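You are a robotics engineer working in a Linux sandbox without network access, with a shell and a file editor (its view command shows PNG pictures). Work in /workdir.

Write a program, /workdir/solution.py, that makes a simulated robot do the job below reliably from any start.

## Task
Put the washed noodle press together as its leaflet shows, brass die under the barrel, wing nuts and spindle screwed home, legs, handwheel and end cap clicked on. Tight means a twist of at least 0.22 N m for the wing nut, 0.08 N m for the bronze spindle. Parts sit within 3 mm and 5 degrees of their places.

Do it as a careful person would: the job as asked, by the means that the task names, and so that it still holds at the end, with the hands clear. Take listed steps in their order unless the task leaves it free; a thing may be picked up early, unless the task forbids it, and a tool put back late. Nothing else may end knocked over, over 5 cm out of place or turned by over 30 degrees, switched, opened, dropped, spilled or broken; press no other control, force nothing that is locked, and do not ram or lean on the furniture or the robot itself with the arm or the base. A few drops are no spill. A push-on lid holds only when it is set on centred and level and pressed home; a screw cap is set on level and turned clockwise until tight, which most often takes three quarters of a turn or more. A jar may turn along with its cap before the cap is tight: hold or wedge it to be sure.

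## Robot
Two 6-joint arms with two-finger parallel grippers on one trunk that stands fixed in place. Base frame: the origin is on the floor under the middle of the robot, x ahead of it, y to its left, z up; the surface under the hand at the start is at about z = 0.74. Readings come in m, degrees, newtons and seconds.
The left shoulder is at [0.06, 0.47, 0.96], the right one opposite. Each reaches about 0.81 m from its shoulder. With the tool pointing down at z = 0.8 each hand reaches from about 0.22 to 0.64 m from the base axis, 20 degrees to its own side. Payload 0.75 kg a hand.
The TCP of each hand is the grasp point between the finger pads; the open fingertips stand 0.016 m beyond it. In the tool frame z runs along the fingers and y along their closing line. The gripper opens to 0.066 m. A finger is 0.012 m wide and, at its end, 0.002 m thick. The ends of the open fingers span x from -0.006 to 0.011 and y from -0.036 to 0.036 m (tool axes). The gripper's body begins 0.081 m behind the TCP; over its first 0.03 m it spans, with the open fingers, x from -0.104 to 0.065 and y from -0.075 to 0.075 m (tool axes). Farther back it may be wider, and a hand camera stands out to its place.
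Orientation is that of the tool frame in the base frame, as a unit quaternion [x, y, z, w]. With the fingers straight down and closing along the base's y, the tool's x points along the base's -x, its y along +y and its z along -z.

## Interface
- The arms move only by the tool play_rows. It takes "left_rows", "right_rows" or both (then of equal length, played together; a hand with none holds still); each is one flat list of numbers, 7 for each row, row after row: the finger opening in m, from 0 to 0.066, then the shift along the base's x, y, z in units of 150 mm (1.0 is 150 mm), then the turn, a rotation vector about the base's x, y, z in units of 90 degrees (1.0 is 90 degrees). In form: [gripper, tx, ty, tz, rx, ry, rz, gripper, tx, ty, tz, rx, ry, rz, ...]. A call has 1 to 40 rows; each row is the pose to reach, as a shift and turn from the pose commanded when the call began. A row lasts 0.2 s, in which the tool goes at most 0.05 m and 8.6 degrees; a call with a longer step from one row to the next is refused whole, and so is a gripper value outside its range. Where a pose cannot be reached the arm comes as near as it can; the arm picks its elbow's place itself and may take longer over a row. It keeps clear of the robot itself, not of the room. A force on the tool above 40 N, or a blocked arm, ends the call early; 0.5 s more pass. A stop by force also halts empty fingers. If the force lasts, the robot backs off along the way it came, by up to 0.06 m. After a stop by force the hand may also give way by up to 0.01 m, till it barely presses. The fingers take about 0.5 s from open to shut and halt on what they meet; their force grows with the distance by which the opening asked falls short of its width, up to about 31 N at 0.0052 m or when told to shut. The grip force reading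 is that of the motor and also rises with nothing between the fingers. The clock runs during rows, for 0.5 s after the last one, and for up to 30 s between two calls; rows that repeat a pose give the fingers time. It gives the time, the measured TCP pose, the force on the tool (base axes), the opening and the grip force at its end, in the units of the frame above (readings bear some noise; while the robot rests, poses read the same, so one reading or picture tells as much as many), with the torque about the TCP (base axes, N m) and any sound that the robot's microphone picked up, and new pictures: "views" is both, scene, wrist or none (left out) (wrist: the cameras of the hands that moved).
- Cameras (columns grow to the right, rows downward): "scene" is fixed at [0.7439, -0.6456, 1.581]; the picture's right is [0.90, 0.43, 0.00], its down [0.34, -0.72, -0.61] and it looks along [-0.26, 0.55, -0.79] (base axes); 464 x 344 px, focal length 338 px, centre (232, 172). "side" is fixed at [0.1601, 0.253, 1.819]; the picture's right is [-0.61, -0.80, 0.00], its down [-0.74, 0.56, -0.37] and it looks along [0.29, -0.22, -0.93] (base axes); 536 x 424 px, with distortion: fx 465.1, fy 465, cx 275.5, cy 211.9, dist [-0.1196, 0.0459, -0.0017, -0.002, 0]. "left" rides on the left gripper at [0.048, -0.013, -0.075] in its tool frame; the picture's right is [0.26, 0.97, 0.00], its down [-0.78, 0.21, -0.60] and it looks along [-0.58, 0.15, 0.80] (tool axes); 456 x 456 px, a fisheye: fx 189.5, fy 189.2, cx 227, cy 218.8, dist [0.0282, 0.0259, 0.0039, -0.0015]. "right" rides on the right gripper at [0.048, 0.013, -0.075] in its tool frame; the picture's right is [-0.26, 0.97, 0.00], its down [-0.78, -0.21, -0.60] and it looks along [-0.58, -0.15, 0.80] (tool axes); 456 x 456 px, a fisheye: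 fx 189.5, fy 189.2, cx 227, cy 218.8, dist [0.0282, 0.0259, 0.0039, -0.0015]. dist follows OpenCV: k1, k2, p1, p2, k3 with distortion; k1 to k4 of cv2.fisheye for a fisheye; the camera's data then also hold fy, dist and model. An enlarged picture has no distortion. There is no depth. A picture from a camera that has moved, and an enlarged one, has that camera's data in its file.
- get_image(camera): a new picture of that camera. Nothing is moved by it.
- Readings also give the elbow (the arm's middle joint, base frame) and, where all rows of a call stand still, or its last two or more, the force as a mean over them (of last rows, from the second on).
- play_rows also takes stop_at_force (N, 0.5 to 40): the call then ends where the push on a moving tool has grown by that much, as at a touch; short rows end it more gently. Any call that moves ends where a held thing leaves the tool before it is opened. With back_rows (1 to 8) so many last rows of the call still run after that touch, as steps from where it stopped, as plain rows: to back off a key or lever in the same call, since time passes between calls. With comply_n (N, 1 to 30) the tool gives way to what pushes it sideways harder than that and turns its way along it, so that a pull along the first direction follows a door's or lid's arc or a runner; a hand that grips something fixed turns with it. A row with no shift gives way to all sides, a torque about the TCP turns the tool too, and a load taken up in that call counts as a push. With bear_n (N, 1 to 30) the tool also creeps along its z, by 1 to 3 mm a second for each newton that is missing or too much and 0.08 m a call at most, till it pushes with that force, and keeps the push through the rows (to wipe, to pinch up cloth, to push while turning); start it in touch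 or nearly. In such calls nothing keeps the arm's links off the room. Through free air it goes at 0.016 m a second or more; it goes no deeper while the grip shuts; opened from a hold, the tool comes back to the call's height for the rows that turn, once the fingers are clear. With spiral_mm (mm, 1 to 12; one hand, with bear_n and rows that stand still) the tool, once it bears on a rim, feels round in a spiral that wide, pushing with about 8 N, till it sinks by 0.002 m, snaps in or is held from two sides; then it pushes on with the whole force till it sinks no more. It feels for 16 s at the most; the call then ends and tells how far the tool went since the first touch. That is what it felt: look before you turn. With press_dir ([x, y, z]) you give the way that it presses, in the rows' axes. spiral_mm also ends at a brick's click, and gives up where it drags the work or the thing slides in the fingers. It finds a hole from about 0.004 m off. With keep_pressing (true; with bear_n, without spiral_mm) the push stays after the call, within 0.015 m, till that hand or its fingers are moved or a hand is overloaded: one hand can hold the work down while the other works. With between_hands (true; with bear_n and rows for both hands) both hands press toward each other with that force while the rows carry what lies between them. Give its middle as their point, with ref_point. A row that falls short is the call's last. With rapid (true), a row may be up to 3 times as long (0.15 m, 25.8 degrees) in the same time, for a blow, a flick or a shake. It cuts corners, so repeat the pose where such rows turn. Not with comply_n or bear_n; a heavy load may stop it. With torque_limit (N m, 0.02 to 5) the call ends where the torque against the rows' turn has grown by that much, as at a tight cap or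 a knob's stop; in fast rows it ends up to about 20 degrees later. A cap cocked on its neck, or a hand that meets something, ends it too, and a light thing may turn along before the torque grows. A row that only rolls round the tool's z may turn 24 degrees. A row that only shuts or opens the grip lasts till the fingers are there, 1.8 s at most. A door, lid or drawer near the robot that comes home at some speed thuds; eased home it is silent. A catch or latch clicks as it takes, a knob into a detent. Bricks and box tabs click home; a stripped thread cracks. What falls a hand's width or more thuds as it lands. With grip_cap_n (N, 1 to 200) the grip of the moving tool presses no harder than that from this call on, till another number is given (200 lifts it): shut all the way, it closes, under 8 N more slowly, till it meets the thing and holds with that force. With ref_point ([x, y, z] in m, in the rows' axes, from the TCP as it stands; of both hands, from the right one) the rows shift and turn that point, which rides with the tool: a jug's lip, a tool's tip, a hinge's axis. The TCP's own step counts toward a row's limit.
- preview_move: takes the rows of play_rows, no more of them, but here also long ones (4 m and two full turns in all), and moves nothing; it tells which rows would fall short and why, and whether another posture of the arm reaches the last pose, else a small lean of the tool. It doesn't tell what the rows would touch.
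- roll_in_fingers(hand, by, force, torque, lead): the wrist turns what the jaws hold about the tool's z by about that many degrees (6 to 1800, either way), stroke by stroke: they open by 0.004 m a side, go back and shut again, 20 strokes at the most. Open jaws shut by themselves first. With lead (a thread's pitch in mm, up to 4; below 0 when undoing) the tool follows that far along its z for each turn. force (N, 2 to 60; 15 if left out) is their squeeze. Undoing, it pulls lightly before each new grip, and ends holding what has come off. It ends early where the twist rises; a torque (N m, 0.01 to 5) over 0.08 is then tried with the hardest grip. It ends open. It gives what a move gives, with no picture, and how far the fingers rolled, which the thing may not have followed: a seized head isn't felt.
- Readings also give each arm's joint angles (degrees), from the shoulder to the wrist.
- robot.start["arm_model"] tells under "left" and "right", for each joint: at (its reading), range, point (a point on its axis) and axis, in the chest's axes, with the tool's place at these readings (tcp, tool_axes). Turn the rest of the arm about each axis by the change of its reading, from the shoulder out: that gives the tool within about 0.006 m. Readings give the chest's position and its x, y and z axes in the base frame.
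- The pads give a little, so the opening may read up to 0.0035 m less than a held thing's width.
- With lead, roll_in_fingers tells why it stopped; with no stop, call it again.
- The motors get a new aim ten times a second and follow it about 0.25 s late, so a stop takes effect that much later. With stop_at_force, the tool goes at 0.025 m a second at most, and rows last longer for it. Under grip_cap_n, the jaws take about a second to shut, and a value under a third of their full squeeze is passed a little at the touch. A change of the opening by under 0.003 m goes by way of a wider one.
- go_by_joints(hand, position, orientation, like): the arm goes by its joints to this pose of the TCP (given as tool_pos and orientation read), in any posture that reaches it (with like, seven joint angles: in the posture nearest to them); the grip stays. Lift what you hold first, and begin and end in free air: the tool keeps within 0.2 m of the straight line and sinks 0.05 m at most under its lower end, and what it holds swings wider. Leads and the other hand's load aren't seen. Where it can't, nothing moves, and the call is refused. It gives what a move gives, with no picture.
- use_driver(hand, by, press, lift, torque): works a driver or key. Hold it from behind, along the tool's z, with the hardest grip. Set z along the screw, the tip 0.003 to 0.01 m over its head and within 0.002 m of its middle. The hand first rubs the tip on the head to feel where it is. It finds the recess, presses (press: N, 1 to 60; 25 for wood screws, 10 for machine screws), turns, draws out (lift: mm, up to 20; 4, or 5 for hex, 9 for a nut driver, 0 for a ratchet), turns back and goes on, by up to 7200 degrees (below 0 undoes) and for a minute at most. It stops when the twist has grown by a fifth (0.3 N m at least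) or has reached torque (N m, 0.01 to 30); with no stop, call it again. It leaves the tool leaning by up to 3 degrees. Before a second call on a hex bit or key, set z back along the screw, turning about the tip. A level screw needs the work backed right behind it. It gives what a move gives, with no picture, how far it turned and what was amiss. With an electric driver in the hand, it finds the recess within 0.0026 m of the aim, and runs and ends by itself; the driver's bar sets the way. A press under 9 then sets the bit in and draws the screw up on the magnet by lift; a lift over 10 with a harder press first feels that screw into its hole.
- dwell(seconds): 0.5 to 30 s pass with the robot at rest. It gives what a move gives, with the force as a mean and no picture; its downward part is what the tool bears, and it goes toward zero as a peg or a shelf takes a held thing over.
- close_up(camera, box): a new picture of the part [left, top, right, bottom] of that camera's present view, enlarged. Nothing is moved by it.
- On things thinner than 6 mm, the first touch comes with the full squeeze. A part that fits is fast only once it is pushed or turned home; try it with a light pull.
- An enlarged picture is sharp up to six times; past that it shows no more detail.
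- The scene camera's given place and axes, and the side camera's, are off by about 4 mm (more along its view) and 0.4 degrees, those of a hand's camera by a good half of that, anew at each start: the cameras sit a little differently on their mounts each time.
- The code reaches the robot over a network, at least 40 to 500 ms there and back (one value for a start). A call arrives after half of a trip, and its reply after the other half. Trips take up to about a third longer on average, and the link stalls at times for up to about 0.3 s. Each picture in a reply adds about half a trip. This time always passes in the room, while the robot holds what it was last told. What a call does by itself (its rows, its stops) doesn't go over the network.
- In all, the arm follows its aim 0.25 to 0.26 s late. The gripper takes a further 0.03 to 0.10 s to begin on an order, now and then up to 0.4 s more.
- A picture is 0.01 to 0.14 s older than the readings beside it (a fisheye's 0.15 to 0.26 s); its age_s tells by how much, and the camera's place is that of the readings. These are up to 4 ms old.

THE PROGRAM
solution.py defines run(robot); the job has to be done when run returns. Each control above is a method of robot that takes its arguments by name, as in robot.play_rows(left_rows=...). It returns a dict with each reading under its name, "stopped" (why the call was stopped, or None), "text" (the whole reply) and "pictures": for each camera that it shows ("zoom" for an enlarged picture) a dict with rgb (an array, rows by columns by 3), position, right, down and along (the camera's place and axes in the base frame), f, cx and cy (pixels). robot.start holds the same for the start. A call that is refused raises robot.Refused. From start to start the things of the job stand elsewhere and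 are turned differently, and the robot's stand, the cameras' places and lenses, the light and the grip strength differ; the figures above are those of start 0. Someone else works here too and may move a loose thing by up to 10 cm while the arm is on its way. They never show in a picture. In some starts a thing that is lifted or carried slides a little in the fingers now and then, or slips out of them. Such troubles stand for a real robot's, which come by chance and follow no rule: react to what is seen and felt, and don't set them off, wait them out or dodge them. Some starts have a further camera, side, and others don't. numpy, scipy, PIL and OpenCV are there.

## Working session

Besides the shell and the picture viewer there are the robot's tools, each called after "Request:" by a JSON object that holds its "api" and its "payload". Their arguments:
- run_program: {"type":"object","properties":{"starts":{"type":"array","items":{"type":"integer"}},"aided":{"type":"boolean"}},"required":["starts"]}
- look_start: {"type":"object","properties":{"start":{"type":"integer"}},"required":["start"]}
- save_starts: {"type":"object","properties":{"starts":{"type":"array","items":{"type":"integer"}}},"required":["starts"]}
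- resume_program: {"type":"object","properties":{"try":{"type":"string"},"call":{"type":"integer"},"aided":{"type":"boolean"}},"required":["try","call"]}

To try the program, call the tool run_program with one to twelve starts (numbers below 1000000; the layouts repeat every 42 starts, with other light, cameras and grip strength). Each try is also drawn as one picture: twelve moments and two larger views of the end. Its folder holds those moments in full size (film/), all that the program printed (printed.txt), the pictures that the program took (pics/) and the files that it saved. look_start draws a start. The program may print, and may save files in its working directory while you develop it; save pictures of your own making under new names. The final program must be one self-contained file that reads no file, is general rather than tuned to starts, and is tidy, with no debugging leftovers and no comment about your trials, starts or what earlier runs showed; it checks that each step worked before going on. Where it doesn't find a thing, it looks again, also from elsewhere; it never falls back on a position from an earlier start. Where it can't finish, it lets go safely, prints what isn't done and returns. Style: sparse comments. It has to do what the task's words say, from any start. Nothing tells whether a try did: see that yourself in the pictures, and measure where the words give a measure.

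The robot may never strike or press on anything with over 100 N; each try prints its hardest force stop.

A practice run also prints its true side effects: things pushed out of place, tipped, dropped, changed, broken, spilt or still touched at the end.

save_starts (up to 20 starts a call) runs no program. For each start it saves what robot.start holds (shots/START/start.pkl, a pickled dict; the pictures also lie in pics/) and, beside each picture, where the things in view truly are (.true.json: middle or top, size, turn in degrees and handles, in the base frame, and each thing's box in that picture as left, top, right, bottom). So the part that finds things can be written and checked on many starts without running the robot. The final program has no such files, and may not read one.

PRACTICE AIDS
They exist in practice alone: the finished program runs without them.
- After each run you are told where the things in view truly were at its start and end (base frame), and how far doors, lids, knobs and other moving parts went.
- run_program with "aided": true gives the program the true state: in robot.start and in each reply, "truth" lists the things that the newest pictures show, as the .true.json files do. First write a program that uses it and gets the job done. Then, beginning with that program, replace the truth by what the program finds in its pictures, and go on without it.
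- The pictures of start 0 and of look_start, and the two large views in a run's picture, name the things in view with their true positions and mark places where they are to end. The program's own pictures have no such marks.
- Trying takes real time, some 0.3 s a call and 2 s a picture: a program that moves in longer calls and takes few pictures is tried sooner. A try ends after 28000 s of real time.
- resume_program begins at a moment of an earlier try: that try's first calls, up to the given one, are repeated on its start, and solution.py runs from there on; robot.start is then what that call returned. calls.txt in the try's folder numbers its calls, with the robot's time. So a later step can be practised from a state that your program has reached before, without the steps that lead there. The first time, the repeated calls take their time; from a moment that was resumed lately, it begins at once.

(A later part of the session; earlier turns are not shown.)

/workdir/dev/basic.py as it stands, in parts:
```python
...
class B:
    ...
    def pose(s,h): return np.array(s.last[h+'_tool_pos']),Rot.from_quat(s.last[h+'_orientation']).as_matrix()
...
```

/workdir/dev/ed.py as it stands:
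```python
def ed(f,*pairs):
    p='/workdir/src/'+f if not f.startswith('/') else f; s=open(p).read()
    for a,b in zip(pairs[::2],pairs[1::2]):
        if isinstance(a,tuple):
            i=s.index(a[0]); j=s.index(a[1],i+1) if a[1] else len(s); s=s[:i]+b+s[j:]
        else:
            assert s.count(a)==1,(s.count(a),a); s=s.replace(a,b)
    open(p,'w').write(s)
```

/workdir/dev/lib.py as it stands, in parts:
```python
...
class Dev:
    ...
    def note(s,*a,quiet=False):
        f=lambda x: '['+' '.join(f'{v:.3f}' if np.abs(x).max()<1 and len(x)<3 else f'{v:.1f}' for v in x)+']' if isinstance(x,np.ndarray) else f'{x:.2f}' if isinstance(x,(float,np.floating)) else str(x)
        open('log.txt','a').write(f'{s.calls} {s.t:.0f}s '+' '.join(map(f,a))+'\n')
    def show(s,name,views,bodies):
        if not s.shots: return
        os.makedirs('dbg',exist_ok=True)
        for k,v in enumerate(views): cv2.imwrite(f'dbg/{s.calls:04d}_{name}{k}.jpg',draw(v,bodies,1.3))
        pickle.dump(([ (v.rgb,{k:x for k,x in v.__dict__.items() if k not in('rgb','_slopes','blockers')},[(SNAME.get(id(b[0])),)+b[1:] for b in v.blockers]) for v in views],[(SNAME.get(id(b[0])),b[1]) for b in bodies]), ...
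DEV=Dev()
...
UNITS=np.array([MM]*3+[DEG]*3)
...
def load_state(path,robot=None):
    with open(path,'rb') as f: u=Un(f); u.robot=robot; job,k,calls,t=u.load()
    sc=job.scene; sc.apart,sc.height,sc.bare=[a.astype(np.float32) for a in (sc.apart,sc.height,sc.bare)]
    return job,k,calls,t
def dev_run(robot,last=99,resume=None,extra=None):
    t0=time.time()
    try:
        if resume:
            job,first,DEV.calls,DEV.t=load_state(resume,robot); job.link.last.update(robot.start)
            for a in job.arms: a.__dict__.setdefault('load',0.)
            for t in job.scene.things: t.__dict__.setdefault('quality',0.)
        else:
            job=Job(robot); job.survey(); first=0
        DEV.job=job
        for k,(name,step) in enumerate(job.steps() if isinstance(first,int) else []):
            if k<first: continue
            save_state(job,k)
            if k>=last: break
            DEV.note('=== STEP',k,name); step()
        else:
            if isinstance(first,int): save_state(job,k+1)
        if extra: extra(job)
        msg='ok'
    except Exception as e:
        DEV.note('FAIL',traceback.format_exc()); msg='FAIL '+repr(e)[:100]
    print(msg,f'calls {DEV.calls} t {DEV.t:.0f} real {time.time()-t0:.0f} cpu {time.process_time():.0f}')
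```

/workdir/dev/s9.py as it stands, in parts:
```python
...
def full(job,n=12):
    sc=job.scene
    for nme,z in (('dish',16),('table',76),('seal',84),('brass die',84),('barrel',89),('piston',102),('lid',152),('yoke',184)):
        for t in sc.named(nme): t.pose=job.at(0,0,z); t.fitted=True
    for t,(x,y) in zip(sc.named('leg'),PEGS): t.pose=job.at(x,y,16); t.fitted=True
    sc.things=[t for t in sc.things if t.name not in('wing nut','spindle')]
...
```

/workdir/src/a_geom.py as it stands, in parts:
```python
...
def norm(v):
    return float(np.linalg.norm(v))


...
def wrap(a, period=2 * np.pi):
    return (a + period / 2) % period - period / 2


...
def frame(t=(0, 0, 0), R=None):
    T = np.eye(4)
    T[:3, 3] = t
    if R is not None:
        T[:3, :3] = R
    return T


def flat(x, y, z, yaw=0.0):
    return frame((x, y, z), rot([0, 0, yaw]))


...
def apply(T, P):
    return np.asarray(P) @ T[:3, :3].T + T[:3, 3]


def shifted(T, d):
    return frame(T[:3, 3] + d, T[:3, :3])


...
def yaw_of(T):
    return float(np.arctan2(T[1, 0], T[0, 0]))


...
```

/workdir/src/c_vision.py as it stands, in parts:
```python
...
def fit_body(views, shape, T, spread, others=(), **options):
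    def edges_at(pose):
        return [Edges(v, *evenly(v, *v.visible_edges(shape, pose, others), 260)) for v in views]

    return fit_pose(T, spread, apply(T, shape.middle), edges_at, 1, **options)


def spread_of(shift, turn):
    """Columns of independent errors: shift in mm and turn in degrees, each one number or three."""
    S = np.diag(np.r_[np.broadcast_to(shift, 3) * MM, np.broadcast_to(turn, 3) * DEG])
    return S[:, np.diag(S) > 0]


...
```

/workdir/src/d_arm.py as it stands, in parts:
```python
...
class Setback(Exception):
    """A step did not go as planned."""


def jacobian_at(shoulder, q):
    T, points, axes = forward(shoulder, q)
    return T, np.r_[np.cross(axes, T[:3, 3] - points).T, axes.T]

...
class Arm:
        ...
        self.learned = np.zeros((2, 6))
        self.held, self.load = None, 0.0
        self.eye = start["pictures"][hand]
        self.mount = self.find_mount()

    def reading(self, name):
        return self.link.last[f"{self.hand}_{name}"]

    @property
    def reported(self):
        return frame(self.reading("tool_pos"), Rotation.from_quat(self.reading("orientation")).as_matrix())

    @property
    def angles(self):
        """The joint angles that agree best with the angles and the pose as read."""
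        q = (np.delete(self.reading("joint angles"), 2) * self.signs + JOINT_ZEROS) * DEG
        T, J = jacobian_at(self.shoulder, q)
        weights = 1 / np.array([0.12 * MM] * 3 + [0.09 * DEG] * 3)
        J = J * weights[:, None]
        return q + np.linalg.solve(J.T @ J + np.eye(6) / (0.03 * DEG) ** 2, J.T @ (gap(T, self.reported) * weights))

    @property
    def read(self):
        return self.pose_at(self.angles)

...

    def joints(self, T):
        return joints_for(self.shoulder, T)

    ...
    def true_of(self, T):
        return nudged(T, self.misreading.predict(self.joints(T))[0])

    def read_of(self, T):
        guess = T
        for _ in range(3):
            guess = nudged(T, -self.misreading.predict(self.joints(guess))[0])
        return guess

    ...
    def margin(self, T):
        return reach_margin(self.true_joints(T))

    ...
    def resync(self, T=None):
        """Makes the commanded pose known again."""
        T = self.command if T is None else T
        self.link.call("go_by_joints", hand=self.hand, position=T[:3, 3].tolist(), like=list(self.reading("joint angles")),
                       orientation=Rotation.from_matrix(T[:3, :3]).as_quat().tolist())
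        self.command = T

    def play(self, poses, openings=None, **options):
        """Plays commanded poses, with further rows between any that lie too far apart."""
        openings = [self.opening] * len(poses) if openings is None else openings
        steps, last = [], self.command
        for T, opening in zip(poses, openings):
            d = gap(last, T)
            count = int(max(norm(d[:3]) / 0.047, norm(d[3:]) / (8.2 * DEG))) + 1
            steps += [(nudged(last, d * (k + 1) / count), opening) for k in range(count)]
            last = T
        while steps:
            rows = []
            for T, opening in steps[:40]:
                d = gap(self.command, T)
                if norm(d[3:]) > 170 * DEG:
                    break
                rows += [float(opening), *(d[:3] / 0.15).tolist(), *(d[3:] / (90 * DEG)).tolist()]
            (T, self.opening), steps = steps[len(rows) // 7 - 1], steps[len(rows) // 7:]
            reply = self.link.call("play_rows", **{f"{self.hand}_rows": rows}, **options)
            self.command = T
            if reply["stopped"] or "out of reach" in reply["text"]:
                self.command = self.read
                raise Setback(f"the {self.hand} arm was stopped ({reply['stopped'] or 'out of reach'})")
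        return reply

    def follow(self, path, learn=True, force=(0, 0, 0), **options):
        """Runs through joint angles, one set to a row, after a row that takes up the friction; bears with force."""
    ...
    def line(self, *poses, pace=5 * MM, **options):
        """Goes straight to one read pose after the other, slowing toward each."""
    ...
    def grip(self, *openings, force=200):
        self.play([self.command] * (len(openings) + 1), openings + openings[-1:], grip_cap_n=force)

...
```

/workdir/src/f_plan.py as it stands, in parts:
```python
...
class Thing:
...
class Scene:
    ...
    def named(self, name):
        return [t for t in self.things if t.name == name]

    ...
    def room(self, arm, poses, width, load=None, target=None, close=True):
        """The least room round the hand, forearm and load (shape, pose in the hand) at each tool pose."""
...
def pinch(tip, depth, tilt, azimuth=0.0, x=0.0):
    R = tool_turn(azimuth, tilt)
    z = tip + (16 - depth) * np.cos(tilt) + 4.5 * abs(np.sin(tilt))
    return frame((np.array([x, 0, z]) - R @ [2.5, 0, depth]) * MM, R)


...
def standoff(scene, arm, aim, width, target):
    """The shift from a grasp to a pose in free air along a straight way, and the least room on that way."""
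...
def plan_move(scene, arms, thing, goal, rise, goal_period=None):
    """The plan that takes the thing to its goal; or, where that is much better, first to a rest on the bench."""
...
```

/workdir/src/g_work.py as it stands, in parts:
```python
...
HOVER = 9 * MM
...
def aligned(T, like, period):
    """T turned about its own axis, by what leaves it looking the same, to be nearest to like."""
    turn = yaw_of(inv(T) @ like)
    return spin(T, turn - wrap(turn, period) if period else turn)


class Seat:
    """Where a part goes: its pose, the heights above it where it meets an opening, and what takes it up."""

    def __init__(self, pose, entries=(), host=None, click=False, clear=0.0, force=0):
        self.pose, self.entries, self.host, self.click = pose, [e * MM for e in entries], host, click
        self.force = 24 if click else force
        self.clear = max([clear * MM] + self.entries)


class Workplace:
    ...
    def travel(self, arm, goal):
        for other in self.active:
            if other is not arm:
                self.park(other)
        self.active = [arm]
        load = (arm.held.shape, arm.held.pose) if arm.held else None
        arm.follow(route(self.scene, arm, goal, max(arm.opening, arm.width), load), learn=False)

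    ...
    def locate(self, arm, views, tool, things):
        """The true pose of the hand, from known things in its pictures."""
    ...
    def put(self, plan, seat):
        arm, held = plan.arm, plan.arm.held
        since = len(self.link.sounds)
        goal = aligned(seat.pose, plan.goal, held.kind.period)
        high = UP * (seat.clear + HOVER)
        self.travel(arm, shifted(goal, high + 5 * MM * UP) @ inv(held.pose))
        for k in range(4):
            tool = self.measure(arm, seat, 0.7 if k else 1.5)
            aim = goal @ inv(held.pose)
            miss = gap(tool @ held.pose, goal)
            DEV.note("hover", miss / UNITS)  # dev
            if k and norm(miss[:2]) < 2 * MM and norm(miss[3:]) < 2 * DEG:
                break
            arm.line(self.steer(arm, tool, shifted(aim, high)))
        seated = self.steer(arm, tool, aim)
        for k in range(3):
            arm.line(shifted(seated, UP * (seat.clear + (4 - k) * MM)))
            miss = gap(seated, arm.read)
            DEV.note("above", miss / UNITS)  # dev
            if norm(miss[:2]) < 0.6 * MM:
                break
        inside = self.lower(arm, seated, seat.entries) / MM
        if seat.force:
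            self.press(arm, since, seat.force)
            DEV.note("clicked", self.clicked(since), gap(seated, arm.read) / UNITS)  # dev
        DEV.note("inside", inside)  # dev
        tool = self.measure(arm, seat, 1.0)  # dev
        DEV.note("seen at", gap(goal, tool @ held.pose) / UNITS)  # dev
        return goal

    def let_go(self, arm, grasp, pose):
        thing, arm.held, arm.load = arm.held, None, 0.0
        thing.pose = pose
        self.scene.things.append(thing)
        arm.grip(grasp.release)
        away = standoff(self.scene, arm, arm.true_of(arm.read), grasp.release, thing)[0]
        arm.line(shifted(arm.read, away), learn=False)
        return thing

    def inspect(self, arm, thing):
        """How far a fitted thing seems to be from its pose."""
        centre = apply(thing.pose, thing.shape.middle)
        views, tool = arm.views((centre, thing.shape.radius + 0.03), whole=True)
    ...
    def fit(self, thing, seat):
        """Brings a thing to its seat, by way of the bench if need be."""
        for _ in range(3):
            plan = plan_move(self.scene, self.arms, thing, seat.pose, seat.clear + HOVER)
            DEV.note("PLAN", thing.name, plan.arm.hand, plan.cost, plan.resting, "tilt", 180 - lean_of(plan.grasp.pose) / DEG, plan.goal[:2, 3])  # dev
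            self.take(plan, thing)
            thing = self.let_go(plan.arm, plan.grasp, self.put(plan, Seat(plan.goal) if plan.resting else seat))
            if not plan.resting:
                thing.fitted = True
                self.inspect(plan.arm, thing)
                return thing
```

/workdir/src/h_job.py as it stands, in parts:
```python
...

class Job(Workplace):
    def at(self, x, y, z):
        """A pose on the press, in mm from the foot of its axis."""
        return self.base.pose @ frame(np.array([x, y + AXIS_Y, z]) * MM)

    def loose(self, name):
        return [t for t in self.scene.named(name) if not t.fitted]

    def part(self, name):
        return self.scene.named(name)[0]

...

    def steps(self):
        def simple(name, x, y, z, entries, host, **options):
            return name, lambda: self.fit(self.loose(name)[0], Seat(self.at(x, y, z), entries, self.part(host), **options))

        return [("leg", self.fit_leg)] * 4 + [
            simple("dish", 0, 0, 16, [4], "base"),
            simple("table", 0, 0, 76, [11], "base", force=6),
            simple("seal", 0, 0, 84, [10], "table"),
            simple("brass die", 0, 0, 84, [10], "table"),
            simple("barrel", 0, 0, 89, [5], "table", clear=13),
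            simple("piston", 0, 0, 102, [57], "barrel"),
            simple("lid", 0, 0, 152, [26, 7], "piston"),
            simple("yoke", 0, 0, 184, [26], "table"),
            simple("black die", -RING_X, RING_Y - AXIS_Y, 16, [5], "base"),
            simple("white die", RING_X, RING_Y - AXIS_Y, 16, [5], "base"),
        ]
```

View /tmp/m.png

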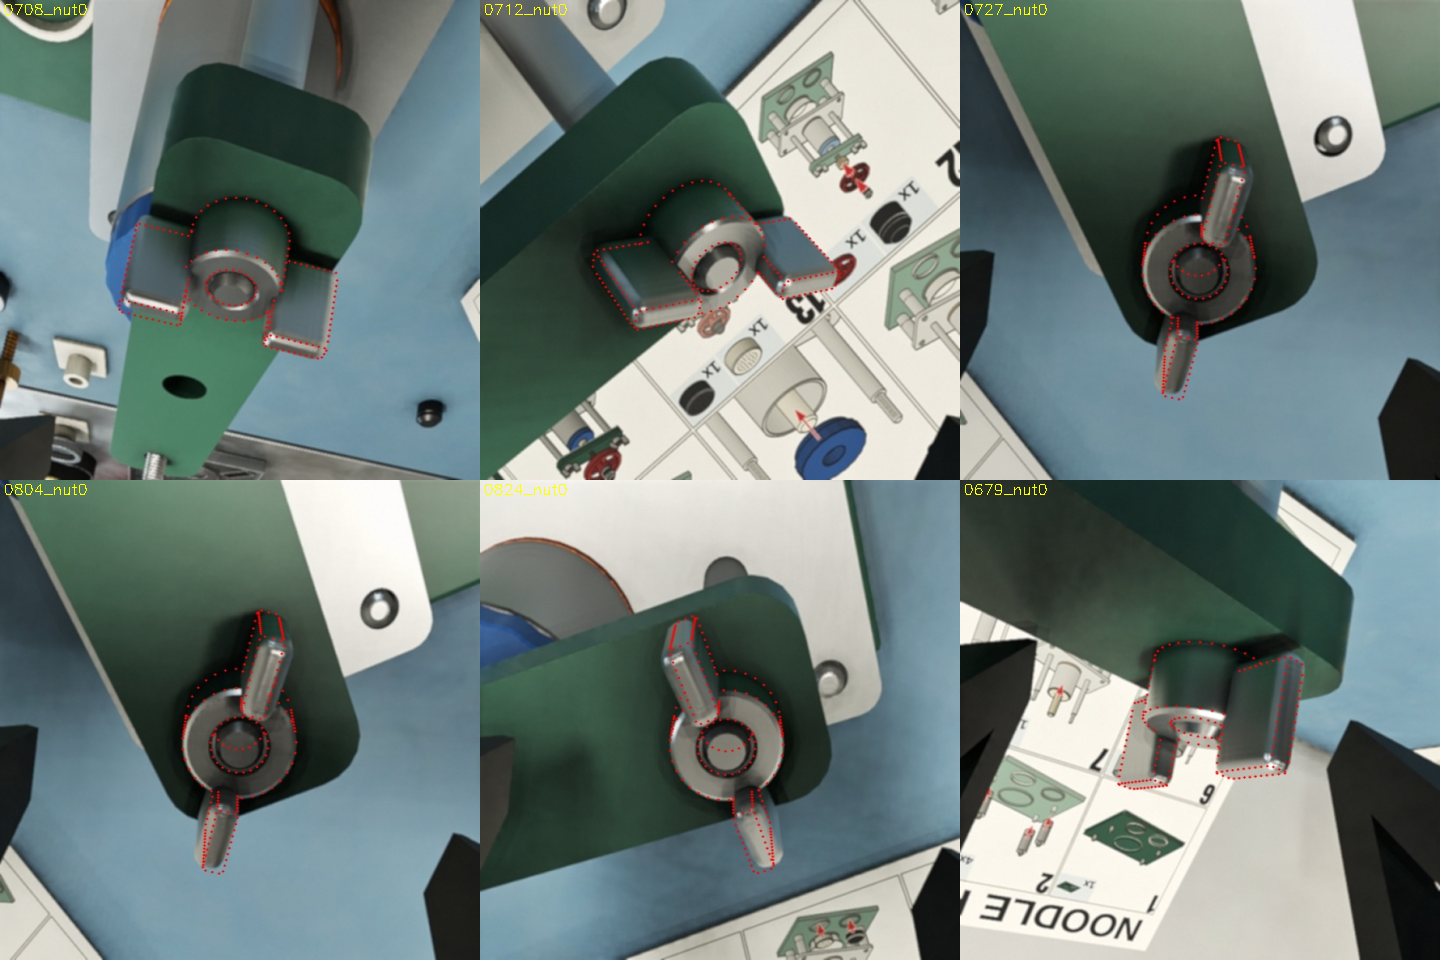

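```bash
cd /workdir; git status >/dev/null 2>&1 || git init -q .; cat > .gitignore <<'E'
runs/
shots/
dev/fake/
start*/
__pycache__/
E
git add -A >/dev/null 2>&1; git -c user.name=me -c user.email=me@x commit -qm "through yoke" ; git mv src/h_job.py src/i_job.py
cat > src/h_screw.py <<'E'


# ---------------------------------------------------------------- screwing

TURN = 2 * np.pi


class Swing:
    """A hand's clockwise stroke about an upright axis: its tilt, and the azimuths from first down to last."""

    def __init__(self, arm, tilt, first, last):
        self.arm, self.tilt, self.first, self.last = arm, tilt, first, last
        self.now = (first + last) / 2

    @property
    def span(self):
        return self.first - self.last


class Screw:
    """A part on its thread: its pose when home, how far it has to go, and where the fingers take it (mm)."""

    def __init__(self, thing, home, travel, tip, opening):
        self.thing, self.home, self.travel, self.tip, self.opening = thing, home, travel * MM, tip, opening * MM

    @property
    def height(self):
        return self.thing.pose[2, 3] - self.home[2, 3]

    def tool(self, tilt, azimuth, height=None):
        """The tool's pose on the part. Wings are tall enough to be taken at one level all the way down."""
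        height = 0.0 if self.thing.kind.period else self.height if height is None else height
        return frame(self.home[:3, 3] + UP * height) @ pinch(self.tip, 10, tilt, azimuth)


def swings_for(scene, arms, screw):
    """All strokes that are within reach and have room."""
    swings = []
    scene.things.remove(screw.thing)
    for arm, tilt in itertools.product(arms, np.arange(0, 71, 5) * DEG):
        out = screw.home[:2, 3] - arm.shoulder[:2]
        azimuths = np.arctan2(out[1], out[0]) + np.arange(120, -121, -4) * DEG
        low, high = (np.array([screw.tool(tilt, a, height) for a in azimuths]) for height in (0.0, screw.travel))
        free = np.minimum(arm.margin(low), arm.margin(high)) > 7 * MM
        free[free] = scene.room(arm, low[free], screw.opening) > 6 * MM
        for good, run in itertools.groupby(range(len(free)), free.__getitem__):
            run = list(run)
            if good and len(run) > 5:
                swings.append(Swing(arm, tilt, azimuths[run[0]], azimuths[run[-1]]))
    scene.things.append(screw.thing)
    if not swings:
        raise Setback(f"no hand can turn the {screw.thing.name}")
    return swings


def longest(swings):
    best = max(swings, key=lambda s: min(s.span, 170 * DEG) - 0.7 * s.tilt)
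    spare = max(best.span - 150 * DEG, 0.04 * best.span) / 2
    return Swing(best.arm, best.tilt, best.first - spare, best.last + spare)


def wrenching(swings, wings, current):
    """A short stroke in which the fingers bear against wings that stand at this yaw."""
    choices = []
    for swing in swings:
        for lead, span in itertools.product(np.arange(-12, 40, 3) * DEG, np.array([35, 28, 22]) * DEG):
            last = swing.last + (wings + lead - np.pi / 2 - swing.last) % np.pi
            spare = min(swing.first - last - span, last - swing.last)
            if spare >= 0:
                same = swing.arm is current.arm and swing.tilt == current.tilt
                merit = span - 0.3 * abs(lead - 12 * DEG) + 0.3 * min(spare, 10 * DEG) + 0.15 * same + 0.1 * (swing.arm is current.arm)
                choices.append((merit - 0.05 * swing.tilt, Swing(swing.arm, swing.tilt, last + span, last)))
    if not choices:
        raise Setback("no hand can bear against the wings")
    return max(choices, key=lambda c: c[0])[1]


class Screwing(Workplace):
    """Turns parts with a leaning hand, which swings about the thread's axis."""

    def watch(self, arm, screw):
        """Measures the part's height on its thread and the yaw of its wings."""
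        thing = screw.thing
        views, tool = arm.views((apply(thing.pose, thing.shape.middle), thing.shape.radius + 0.014), whole=True)
        self.locate(arm, views, tool, [t for t in self.scene.things if t.fitted and t is not thing])
        heights = np.arange(0.5 * MM, screw.travel + 2 * MM, 3 * MM)
        heights = heights[np.argsort(np.abs(heights - screw.height))[:2 if thing.kind.period else 5]]
        yaws = np.arange(0, thing.kind.period, 12 * DEG) if thing.kind.period else [0.0]
        spread, covers = spread_of([0.6, 0.6, 1.5], [0, 0, 6 * bool(thing.kind.period)]), self.scene.covers(thing)
        fit = max((fit_body(views[:1], thing.shape, screw.home @ flat(0, 0, z, yaw), spread, covers) for z in heights for yaw in yaws), key=lambda f: f.quality)
        DEV.note("watch", fit.quality, fit.count, (fit.pose - screw.home)[:3, 3] / MM, wrap(yaw_of(fit.pose), np.pi) / DEG)  # dev
        DEV.show("watch", views[:1], [(thing.shape, fit.pose)])  # dev
        if fit.quality < 0.28:
            raise Setback(f"the {thing.name} is not to be seen on its thread")
        thing.pose = flat(*screw.home[:2, 3], fit.pose[2, 3], yaw_of(fit.pose))

    def swing_to(self, swing, screw, azimuth, **options):
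        arm, count = swing.arm, int(abs(azimuth - swing.now) / (7.5 * DEG)) + 2
        path = [arm.joints(arm.read_of(screw.tool(swing.tilt, a))) for a in np.linspace(swing.now, azimuth, count)[1:]]
        try:
            arm.follow(path, learn=False, **options)
        finally:
            closing = arm.true_of(arm.read)[:3, 1]
            middle = (swing.now + azimuth) / 2
            swing.now = middle + wrap(np.arctan2(-closing[0], closing[1]) - middle)

    def straddle(self, swing, screw):
        """Sets the open fingers round the part, and learns where the hand truly is along the stroke."""
        arm, swing.now = swing.arm, (swing.first + swing.last) / 2
        aim = screw.tool(swing.tilt, swing.now)
        away = standoff(self.scene, arm, aim, screw.opening, screw.thing)[0]
        arm.opening = screw.opening
        self.travel(arm, shifted(aim, away))
        self.watch(arm, screw)
        aim = screw.tool(swing.tilt, swing.now)
        arm.line(arm.read_of(shifted(aim, 0.8 * away)), arm.read_of(shifted(aim, 3 * MM * UP)))
        self.watch(arm, screw)
        for azimuth in (swing.last, swing.first) if swing.span > 45 * DEG else ():
            self.swing_to(swing, screw, azimuth)
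            self.watch(arm, screw)

    def stroke(self, swing, screw, squeeze, push=0.0, **options):
        """Takes hold, turns and lets go; tells how far the hand turned."""
        arm = swing.arm
        if swing.first - swing.now > 2 * DEG:
            self.swing_to(swing, screw, swing.first)
        arm.grip(0.0, force=squeeze)
        width, before = arm.width, arm.twist
        if width < 0.012:
            arm.grip(screw.opening)
            raise Setback(f"the fingers missed the {screw.thing.name}")
        try:
            self.swing_to(swing, screw, swing.last, force=-push * UP, **options)
        except Stopped as stop:
            if "force" in str(stop):
                arm.grip(screw.opening)
                raise
        DEV.note("stroke", (swing.first - swing.now) / DEG, "w", width / MM, arm.width / MM, "twist", before, arm.twist, gap(arm.read_of(screw.tool(swing.tilt, swing.now)), arm.read)[:3] / MM)  # dev
        arm.grip(screw.opening)
        return swing.first - swing.now

    def screw_nut(self, screw):
        swings = swings_for(self.scene, self.arms, screw)
        main, thing, turned = longest(swings), screw.thing, 0.0
        DEV.note("SWING", main.arm.hand, main.tilt / DEG, main.span / DEG)  # dev
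        self.straddle(main, screw)
        while turned < 11 * TURN:
            blind = int(np.clip((screw.height - 2.2 * MM) / (1.25 * MM), 0, 2.5) * TURN / main.span)
            wings = yaw_of(thing.pose)
            for _ in range(max(blind, 1)):
                turn = self.stroke(main, screw, 18, 3.0 * (turned < TURN), torque_limit=0.15)
                turned += max(turn, 0.3 * main.span)
            thing.pose = shifted(thing.pose, -UP * min(blind * main.span / TURN * 1.25 * MM, screw.height))
            self.watch(main.arm, screw)
            followed = not blind and turn > main.span - 5 * DEG and abs(wrap(wings - yaw_of(thing.pose) - turn, np.pi)) < 15 * DEG
            if blind or followed or screw.height > 2.8 * MM:
                continue
            swing, wings = wrenching(swings, yaw_of(thing.pose), main), yaw_of(thing.pose)
            DEV.note("WRENCH", swing.arm.hand, swing.tilt / DEG, swing.span / DEG, wrap(swing.last + np.pi / 2 - wings, np.pi) / DEG)  # dev
            moves = swing.arm is not main.arm or swing.tilt != main.tilt
            if moves:
                self.withdraw(main.arm, thing)
                self.straddle(swing, screw)
            else:
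                swing.now = main.now
                self.swing_to(swing, screw, swing.first)
            turn = self.stroke(swing, screw, 200)
            self.watch(swing.arm, screw)
            if -10 * DEG < wrap(wings - yaw_of(thing.pose), np.pi) < turn - 12 * DEG:
                return self.withdraw(swing.arm, thing)
            if moves:
                self.withdraw(swing.arm, thing)
                self.straddle(main, screw)
            else:
                main.now = swing.now
        raise Setback(f"the {thing.name} does not get tight")

    def screw_spindle(self, screw):
        swing, thing, turned = longest(swings_for(self.scene, self.arms, screw)), screw.thing, 0.0
        DEV.note("SWING", swing.arm.hand, swing.tilt / DEG, swing.span / DEG)  # dev
        self.straddle(swing, screw)
        while turned < 12 * TURN:
            for _ in range(int(TURN / swing.span / 2) + 1):
                turned += self.stroke(swing, screw, 15, 3.0 * (turned < TURN))
            self.watch(swing.arm, screw)
            DEV.note("turned", turned / TURN)  # dev
            DEV.low = getattr(DEV, "low", 0) + (screw.height < 1.5 * MM)  # dev
            if DEV.low > 4: break  # dev
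        self.withdraw(swing.arm, thing)
E
cat > /tmp/e1.py <<'E'
from ed import ed
ed('d_arm.py','''    """A step did not go as planned."""
''','''    """A step did not go as planned."""


class Stopped(Setback):
    """A move ended early."""
''',
'raise Setback(f"the {self.hand} arm was stopped (','raise Stopped(f"the {self.hand} arm was stopped (',
'''    def joints(self, T):
''','''    @property
    def twist(self):
        """The torque about the fingers' own axis, where the arm has least friction."""
        return float(np.dot(self.reading("moment"), self.reported[:3, 2]))

    def joints(self, T):
''')
ed('g_work.py','''        arm.grip(grasp.release)
        away = standoff(self.scene, arm, arm.true_of(arm.read), grasp.release, thing)[0]
        arm.line(shifted(arm.read, away), learn=False)
        return thing
''','''        arm.grip(grasp.release)
        self.withdraw(arm, thing)
        return thing

    def withdraw(self, arm, thing):
        away = standoff(self.scene, arm, arm.true_of(arm.read), arm.opening, thing)[0]
        arm.line(shifted(arm.read, away), learn=False)
''',
'''    def __init__(self, pose, entries=(), host=None, click=False, clear=0.0, force=0):
''','''    def __init__(self, pose, entries=(), host=None, click=False, clear=0.0, force=0, period=None):
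        self.period = period
''',
'plan_move(self.scene, self.arms, thing, seat.pose, seat.clear + HOVER)','plan_move(self.scene, self.arms, thing, seat.pose, seat.clear + HOVER, seat.period)',
'goal = aligned(seat.pose, plan.goal, held.kind.period)','goal = aligned(seat.pose, plan.goal, held.kind.period if seat.period is None else seat.period)')
ed('i_job.py','class Job(Workplace)','class Job(Screwing)',
'''    def steps(self):''','''    def fit_nut(self):
        nuts = [t.pose[:3, 3] for t in self.scene.named("wing nut") if t.fitted]
        homes = [T for T in (self.at(x, 0, 198) for x in (-POST_X, POST_X)) if all(norm(T[:3, 3] - p) > 0.02 for p in nuts)]
        home = max(homes, key=lambda T: min(norm(T[:3, 3] - arm.shoulder) for arm in self.arms))
        nut = self.fit(self.loose("wing nut")[0], Seat(shifted(home, 6.5 * MM * UP), [5.5], self.part("table"), period=0))
        self.screw_nut(Screw(nut, home, 7, 5, 52))

    def fit_spindle(self):
        spindle = self.fit(self.part("spindle"), Seat(self.at(0, 0, 192), [6], self.part("yoke")))
        self.screw_spindle(Screw(spindle, self.at(0, 0, 178), 20, 33, 46))

    def steps(self):''',
'''            simple("black die"''','''            ("wing nut", self.fit_nut),
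            ("wing nut", self.fit_nut),
            ("spindle", self.fit_spindle),
            simple("handwheel", 0, 0, 226, [29], "spindle", click=True),
            simple("end cap", 0, 0, 243, [12], "spindle", click=True),
            simple("black die"''')
ed('/workdir/dev/lib.py',"            for t in job.scene.things: t.__dict__.setdefault('quality',0.)\n","            for t in job.scene.things: t.__dict__.setdefault('quality',0.)\n            for a in job.active:\n                d=gap(a.command,a.read); DEV.note('resume gap',d/UNITS)\n                if norm(d[:3])>.03 or norm(d[3:])>.1: a.resync()\n")
E
cd dev; PYTHONPATH=. python3 /tmp/e1.py; cd ..
cat > solution.py <<'E'
import sys; sys.path.insert(0,'/workdir/dev')
from lib import *
def run(robot):
    dev_run(robot,last=14,resume='/workdir/runs/016_start15/state_12.pkl')
E
cat > dev/s11.py <<'E'
from s9 import *
for s in (0,1,2,3,5,7,9,12,14,15,17,18):
    job=load_state(f'state_f{s}.pkl')[0]; full(job); o=[]
    for x in (-58,58):
        nut=Thing(KINDS['wing nut'],job.at(x,0,198)); other=Thing(KINDS['wing nut'],job.at(-x,0,198)); job.scene.things+=[nut,other]
        sc=Screw(nut,nut.pose,7,5,52); t=time.time(); sw=swings_for(job.scene,job.arms,sc); m=longest(sw); t=time.time()-t; r=''
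        for w in np.arange(0,180,6)*DEG:
            try: k=wrenching(sw,w,m); r+=('.' if k.tilt==m.tilt else 't') if k.arm is m.arm else 'a'; r=r[:-1]+'s' if k.span<30*DEG else r
            except Setback: r+='X'
        o.append(f'{m.arm.hand[0]}{m.span/DEG:4.0f}@{m.tilt/DEG:2.0f} {r}'); job.scene.things.remove(nut); job.scene.things.remove(other)
    print(f'{s:2d}',*o,f'{t:.1f}')
E
cd dev; OMP_NUM_THREADS=1 python3 s11.py
```

```text
 0 l 123@50 ..............aaaaaa.......... l  54@50 .........ssXXsaaaaaaaaaastt... 0.1
 1 l 138@35 ................aaa........... l  84@45 ............ssssssssssstt..... 0.2
 2 l 123@55 ................saaaaa........ r 108@55 aaaaaaa.....................sa 0.2
 3 l 123@50 ................aaaaaa........ r 115@45 aaaaaa.......................s 0.2
 5 l 150@25 ..................a........... l  77@45 ............ssaaaaaaaaattt.... 0.1
 7 l 138@40 ................aaa........... l  69@45 ...........ssaaaaaaaaaattt.... 0.2
 9 r  77@45 XXXXXXXX................stssXX r 146@40 .aa........................... 0.2
12 l 119@50 ...............saaaaaa........ r 127@50 aaaaa........................s 0.2
14 l  77@60 ............ssaaaaaaaassXs.... r  92@55 XXXXXXt...................sssX 0.1
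15 l 150@ 0 .............................. l 138@40 ................aaaa.......... 0.2
17 l 131@50 ................aaaaa......... r 131@50 saaaa......................... 0.2
18 l 150@25 .............................. l 100@45 .............saaaaaaaaa....... 0.2bash: git: command not found
bash: git: command not found
bash: git: command not found
Traceback (most recent call last):
  File "/tmp/e1.py", line 36, in <module>
    ed('i_job.py','class Job(Workplace)','class Job(Screwing)',
    ~~^^^^^^^^^^^^^^^^^^^^^^^^^^^^^^^^^^^^^^^^^^^^^^^^^^^^^^^^^
  File "/workdir/dev/ed.py", line 2, in ed
    p='/workdir/src/'+f if not f.startswith('/') else f; s=open(p).read()
                                                           ~~~~^^^
FileNotFoundError: [Errno 2] No such file or directory: '/workdir/src/i_job.py'
```

```bash
cd /workdir; rm -f .gitignore; mkdir -p bak; mv src/h_job.py src/i_job.py; python3 - <<'E'
s=open('/tmp/e1.py').read()
i=s.index("ed('d_arm.py'"); j=s.index("ed('i_job.py'")
open('/tmp/e1.py','w').write(s[:i]+s[j:]+r'''
ed('h_screw.py',('def swings_for','class Screwing'),"""def best_swing(scene, arms, screw):
    \"\"\"The longest stroke that is within reach and has room, with no more tilt than is worth it.\"\"\"
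    swings = []
    scene.things.remove(screw.thing)
    for arm, tilt in itertools.product(arms, np.arange(0, 71, 2.5) * DEG):
        out = screw.home[:2, 3] - arm.shoulder[:2]
        azimuths = np.arctan2(out[1], out[0]) + np.arange(120, -121, -3) * DEG
        low, high = (np.array([screw.tool(tilt, a, height) for a in azimuths]) for height in (0.0, screw.travel))
        free = np.minimum(arm.margin(low), arm.margin(high)) > 7 * MM
        free[free] = scene.room(arm, low[free], screw.opening) > 6 * MM
        for good, run in itertools.groupby(range(len(free)), free.__getitem__):
            run = list(run)
            if good and len(run) > 10:
                swings.append(Swing(arm, tilt, azimuths[run[0]], azimuths[run[-1]]))
    scene.things.append(screw.thing)
    if not swings:
        raise Setback(f"no hand can turn the {screw.thing.name}")
    best = max(swings, key=lambda s: min(s.span, 170 * DEG) - 0.7 * s.tilt)
    spare = max(best.span - 150 * DEG, 0.15 * (best.span - 60 * DEG), 0) / 2
    return Swing(best.arm, best.tilt, best.first - spare, best.last + spare)


def wrenching(swing, wings):
    \"\"\"The part of a stroke that bears best on wings at this yaw: on their tips, or on the hub and up against them.\"\"\"
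    lead = (swing.first + np.pi / 2 - wings + 10 * DEG) % np.pi - 10 * DEG
    if lead < 65 * DEG:
        return swing.first, swing.first - min(swing.span, 30 * DEG)
    last = max(swing.last, swing.first - lead + 35 * DEG)
    return min(swing.first, last + 50 * DEG), last


""",
("    def stroke(","    def screw_spindle"),"""    def stroke(self, swing, screw, squeeze, push=0.0, ends=None, **options):
        \"\"\"Takes hold, turns and lets go; tells how far the hand turned.\"\"\"
        arm, (first, last) = swing.arm, ends or (swing.first, swing.last)
        if abs(first - swing.now) > 2 * DEG:
            self.swing_to(swing, screw, first)
        arm.grip(0.0, force=squeeze)
        width, before = arm.width, arm.twist
        try:
            if width < 0.012:
                raise Setback(f"the fingers missed the {screw.thing.name}")
            self.swing_to(swing, screw, last, force=-push * UP, **options)
        except Stopped as stop:
            if "force" in str(stop):
                raise
        finally:
            DEV.note("stroke", (first - swing.now) / DEG, "w", width / MM, arm.width / MM, "twist", before, arm.twist, gap(arm.read_of(screw.tool(swing.tilt, swing.now)), arm.read)[:3] / MM)  # dev
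            arm.grip(screw.opening)
        return first - swing.now

    def screw_nut(self, screw):
        swing, nut, turned = best_swing(self.scene, self.arms, screw), screw.thing, 0.0
        DEV.note("SWING", swing.arm.hand, swing.tilt / DEG, swing.span / DEG)  # dev
        self.straddle(swing, screw)
        while turned < 12 * TURN:
            blind = int(np.clip((screw.height - 2.2 * MM) / NUT_PITCH, 0, 2.5) * TURN / swing.span)
            wings = yaw_of(nut.pose)
            for _ in range(max(blind, 1)):
                turn = self.stroke(swing, screw, 18, 3.0 * (turned < TURN), torque_limit=0.15)
                turned += max(turn, 0.3 * swing.span)
            nut.pose = shifted(nut.pose, -UP * min(blind * swing.span / TURN * NUT_PITCH, screw.height))
            self.watch(swing.arm, screw)
            followed = turn > swing.span - 5 * DEG and abs(wrap(wings - yaw_of(nut.pose) - turn, np.pi)) < 15 * DEG
            if blind or followed or screw.height > 2.8 * MM:
                continue
            wings = yaw_of(nut.pose)
            DEV.note("WRENCH", wrap(np.array(wrenching(swing, wings)) + np.pi / 2 - wings, np.pi) / DEG)  # dev
            turn = self.stroke(swing, screw, 200, ends=wrenching(swing, wings))
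            self.watch(swing.arm, screw)
            if -8 * DEG < wrap(wings - yaw_of(nut.pose), np.pi) < turn - 14 * DEG:
                return self.withdraw(swing.arm, nut)
        raise Setback("the wing nut does not get tight")

""",
"longest(swings_for(self.scene, self.arms, screw))","best_swing(self.scene, self.arms, screw)",
"TURN = 2 * np.pi\\n".replace("\\n","\n"),"TURN, NUT_PITCH = 2 * np.pi, 1.25 * MM\n")
''')
E
cd dev; PYTHONPATH=. python3 /tmp/e1.py && cp -r ../src ../bak/src_a && OMP_NUM_THREADS=1 python3 -c "import lib" && cat ../solution.py
```

```text
import sys; sys.path.insert(0,'/workdir/dev')
from lib import *
def run(robot):
    dev_run(robot,last=14,resume='/workdir/runs/016_start15/state_12.pkl')
```

```bash
cd /workdir; sed -i 's/last=14/last=99/' solution.py
```

```text
(no output)
```

Request:
{"api": "resume_program", "payload": {"try": "016_start15", "call": 450}}

```text
start 15: the program ran to its end; ended at 979 s after 122 calls; force stops 0; side effects: np nut0 is still touched; picture: runs/024_start15/film.png
truly, at the start (base frame, m): green press base middle [0.469, 0.113, 0.756], turned -94.0 degrees; white catch dish middle [0.347, 0.425, 0.754], turned -103.0 degrees; press table middle [0.57, 0.36, 0.807], turned -91.0 degrees; brass die middle [0.292, 0.081, 0.749], turned -92.0 degrees; black die middle [0.327, -0.153, 0.749], turned -159.0 degrees; white die middle [0.303, -0.058, 0.749], turned 63.0 degrees; orange seal middle [0.32, 0.159, 0.752], turned -90.0 degrees; steel barrel middle [0.343, 0.296, 0.775], turned -106.0 degrees; cream piston middle [0.442, -0.154, 0.778], turned -88.0 degrees; blue barrel lid middle [0.502, -0.069, 0.748], turned 13.0 degrees; green yoke middle [0.611, -0.132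, 0.747], turned -87.0 degrees; steel leg middle [0.443, 0.438, 0.775], turned -57.0 degrees; steel leg middle [0.48, 0.313, 0.775], turned -88.0 degrees; steel leg middle [0.457, 0.374, 0.775], turned 135.0 degrees; steel leg middle [0.438, 0.323, 0.775], turned 37.0 degrees; wing nut middle [0.312, -0.286, 0.749], turned -117.0 degrees
truly, at the end (base frame, m): green press base middle [0.469, 0.113, 0.756], turned -94.0 degrees; white catch dish middle [0.501, 0.11, 0.77], turned 152.0 degrees; press table middle [0.499, 0.11, 0.883], turned -94.0 degrees; black die middle [0.327, -0.153, 0.749], turned -159.0 degrees; white die middle [0.303, -0.058, 0.749], turned 63.0 degrees; orange seal middle [0.499, 0.11, 0.826], turned -84.0 degrees; steel barrel middle [0.499, 0.109, 0.864], turned -80.0 degrees; cream piston middle [0.499, 0.109, 0.88], turned -26.0 degrees; blue barrel lid middle [0.499, 0.109, 0.901], turned -1.0 degrees; green yoke middle [0.498, 0.109, 0.931], turned -94.0 degrees; steel leg middle [0.53, 0.028, 0.792], turned -3.0 degrees; steel leg middle [0.469, 0.193, 0.792], turned -82.0 degrees; steel leg middle [0.541, 0.188, 0.792], turned 121.0 degrees; steel leg middle [0.458, 0.033, 0.792], turned -28.0 degrees; wing nut middle [0.495, 0.052, 0.952], turned -2.0 degrees; wing nut middle [0.381, -0.041, 0.749], turned 55.0 degrees
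FAIL Stopped('the left arm was stopped (stopped in row 1 (left hand): the held thing left the tool; the c calls 572 t 978 real 324 cpu 22
```

```bash
cd /workdir; grep -v -e locate -e ' feel' -e ' host' runs/024_start15/log.txt | cut -c1-170 | head -230
```

```text
450 713s resume gap [-0.5 0.5 -43.5 -2.7 2.6 0.2]
451 714s STATE 12 call 451
451 714s === STEP 12 wing nut
451 714s PLAN wing nut right 22.98 True tilt 5.00 [0.340 -0.010]
454 734s sight wing nut 0.55 166 0.80 [1.2 -0.9 -0.1 0.6 0.8 1.7]
457 738s sight wing nut 0.54 163 0.69 [0.1 -0.4 0.8 0.0 0.3 -0.1]
458 739s at grasp [-0.1 -0.9 1.1 0.0 -0.1 -0.2]
459 741s width 16.90 33.20
460 743s load 2.11
462 744s sought 0.52 0.53 146 [0.4 0.2 0.8 0.4 -0.6 -2.9]
466 754s sought 0.49 0.52 141 [-0.0 0.0 -0.1 0.4 0.8 -0.3]
466 754s hover [0.8 -2.4 -13.1 -0.2 -2.2 -5.2]
470 758s sought 0.50 0.55 142 [-0.1 -0.1 0.0 0.7 -0.2 -5.1]
470 758s hover [-0.3 -2.2 -12.1 -0.3 0.3 -0.4]
474 761s sought 0.49 0.55 137 [-0.2 0.1 0.4 0.5 -0.2 -5.1]
474 761s hover [0.8 0.1 -7.8 -0.0 -0.3 -0.1]
475 763s above [-0.0 0.1 3.1 -0.1 0.2 0.0]
476 764s lowered -1.50 [0.3 0.7 -0.8 0.3 -0.1 -0.0]
476 764s inside -0.85
479 765s sought 0.48 0.50 129 [0.9 -0.6 -1.3 -0.8 -1.6 0.2]
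479 765s seen at [0.8 1.0 -1.0 0.0 -0.9 -0.1]
481 770s PLAN wing nut left 6.33 False tilt 25.00 [0.494 0.052]
485 785s sight wing nut 0.46 177 0.52 [-0.4 0.6 -1.2 -0.6 0.5 -2.9]
488 788s sight wing nut 0.49 178 0.40 [-0.2 1.3 0.9 -0.6 -0.1 -0.1]
489 790s at grasp [1.9 -1.4 5.3 -0.1 -0.3 -0.1]
490 792s width 37.20 12.90
491 794s load 0.00
493 795s sought 0.45 0.49 150 [0.2 0.0 -0.0 1.0 0.8 -1.8]
497 804s sought 0.51 0.60 154 [0.1 1.0 -1.9 8.4 9.3 -0.8]
497 804s hover [-2.4 -0.7 -17.2 -8.4 -9.2 0.7]
501 808s hover [-1.0 1.1 -15.4 0.3 -0.3 1.5]
502 810s above [-0.0 0.4 8.8 0.1 -0.2 -0.3]
503 812s lowered -0.50 [0.6 -0.9 2.3 -0.3 -0.6 -0.4]
504 813s lowered -1.50 [0.3 -0.6 2.1 -0.1 -0.5 -0.3]
504 813s inside 2.05
507 814s seen at [0.1 -0.4 2.3 0.3 0.2 -0.5]
512 820s inspect wing nut 0.50 161 [-0.7 0.3 2.1 0.9 0.0 -1.1]
512 820s SWING left 37.50 131.40
516 824s watch 0.47 187 [-0.9 0.2 8.8] 42.46
520 829s watch 0.44 176 [1.1 -0.3 6.3] 47.26
524 834s watch 0.51 167 [-0.1 -0.6 7.7] 47.11
528 841s watch 0.45 154 [0.2 0.1 7.8] 49.68
530 852s stroke 131.12 w 16.40 16.30 twist 0.02 -0.04 [0.2 -0.4 1.1]
534 864s stroke 131.34 w 36.50 36.50 twist 0.06 0.04 [0.0 -0.1 0.1]
538 874s   >> stopped in row 4 (left hand): the held thing left the tool; the commanded pose is now the measured one
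538 874s stroke 9.32 w 34.10 16.80 twist 0.05 -0.02 [-1.5 -1.1 3.3]
542 884s stroke 130.48 w 15.80 15.70 twist 0.08 -0.08 [-0.2 -1.9 10.8]
546 900s stroke 130.45 w 16.20 16.20 twist 0.02 0.05 [-0.1 -2.3 10.5]
550 915s stroke 130.83 w 36.60 36.40 twist 0.03 0.10 [-0.5 -2.5 11.1]
554 917s watch 0.44 191 [-0.3 -1.2 5.1] -41.59
557 927s   >> stopped in row 4 (left hand): the held thing left the tool; the commanded pose is now the measured one
557 927s stroke 2.08 w 15.80 0.00 twist 0.01 0.02 [1.2 -0.2 21.6]
561 939s stroke 130.80 w 16.90 16.90 twist 0.02 0.01 [-0.4 -0.7 6.8]
565 955s stroke 130.46 w 16.40 16.30 twist 0.00 -0.04 [-0.1 -0.0 8.6]
569 970s stroke 131.10 w 36.60 36.50 twist 0.07 0.12 [0.0 -0.2 9.0]
572 978s   >> stopped in row 1 (left hand): the held thing left the tool; the commanded pose is now the measured one
572 978s FAIL Traceback (most recent call last):
  File "/workdir/dev/lib.py", line 66, in dev_run
    DEV.note('=== STEP',k,name); step()
                                 ~~~~^^
  File "/workdir/src/i_job.py", line 26, in fit_nut
    self.screw_nut(Screw(nut, home, 7, 5, 52))
    ~~~~~~~~~~~~~~^^^^^^^^^^^^^^^^^^^^^^^^^^^^
  File "/workdir/src/h_screw.py", line 138, in screw_nut
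    turn = self.stroke(swing, screw, 18, 3.0 * (turned < TURN), torque_limit=0.15)
  File "/workdir/src/h_screw.py", line 116, in stroke
    arm.grip(0.0, force=squeeze)
    ~~~~~~~~^^^^^^^^^^^^^^^^^^^^
  File "/workdir/src/d_arm.py", line 249, in grip
    self.play([self.command] * (len(openings) + 1), openings + openings[-1:], grip_cap_n=force)
    ~~~~~~~~~^^^^^^^^^^^^^^^^^^^^^^^^^^^^^^^^^^^^^^^^^^^^^^^^^^^^^^^^^^^^^^^^^^^^^^^^^^^^^^^^^^
  File "/workdir/src/d_arm.py", line 197, in play
    raise Stopped(f"the {self.hand} arm was stopped ({reply['stopped'] or 'out of reach'})")
lib.Stopped: the left arm was stopped (stopped in row 1 (left hand): the held thing left the tool; the commanded pose is now the measured one)
```

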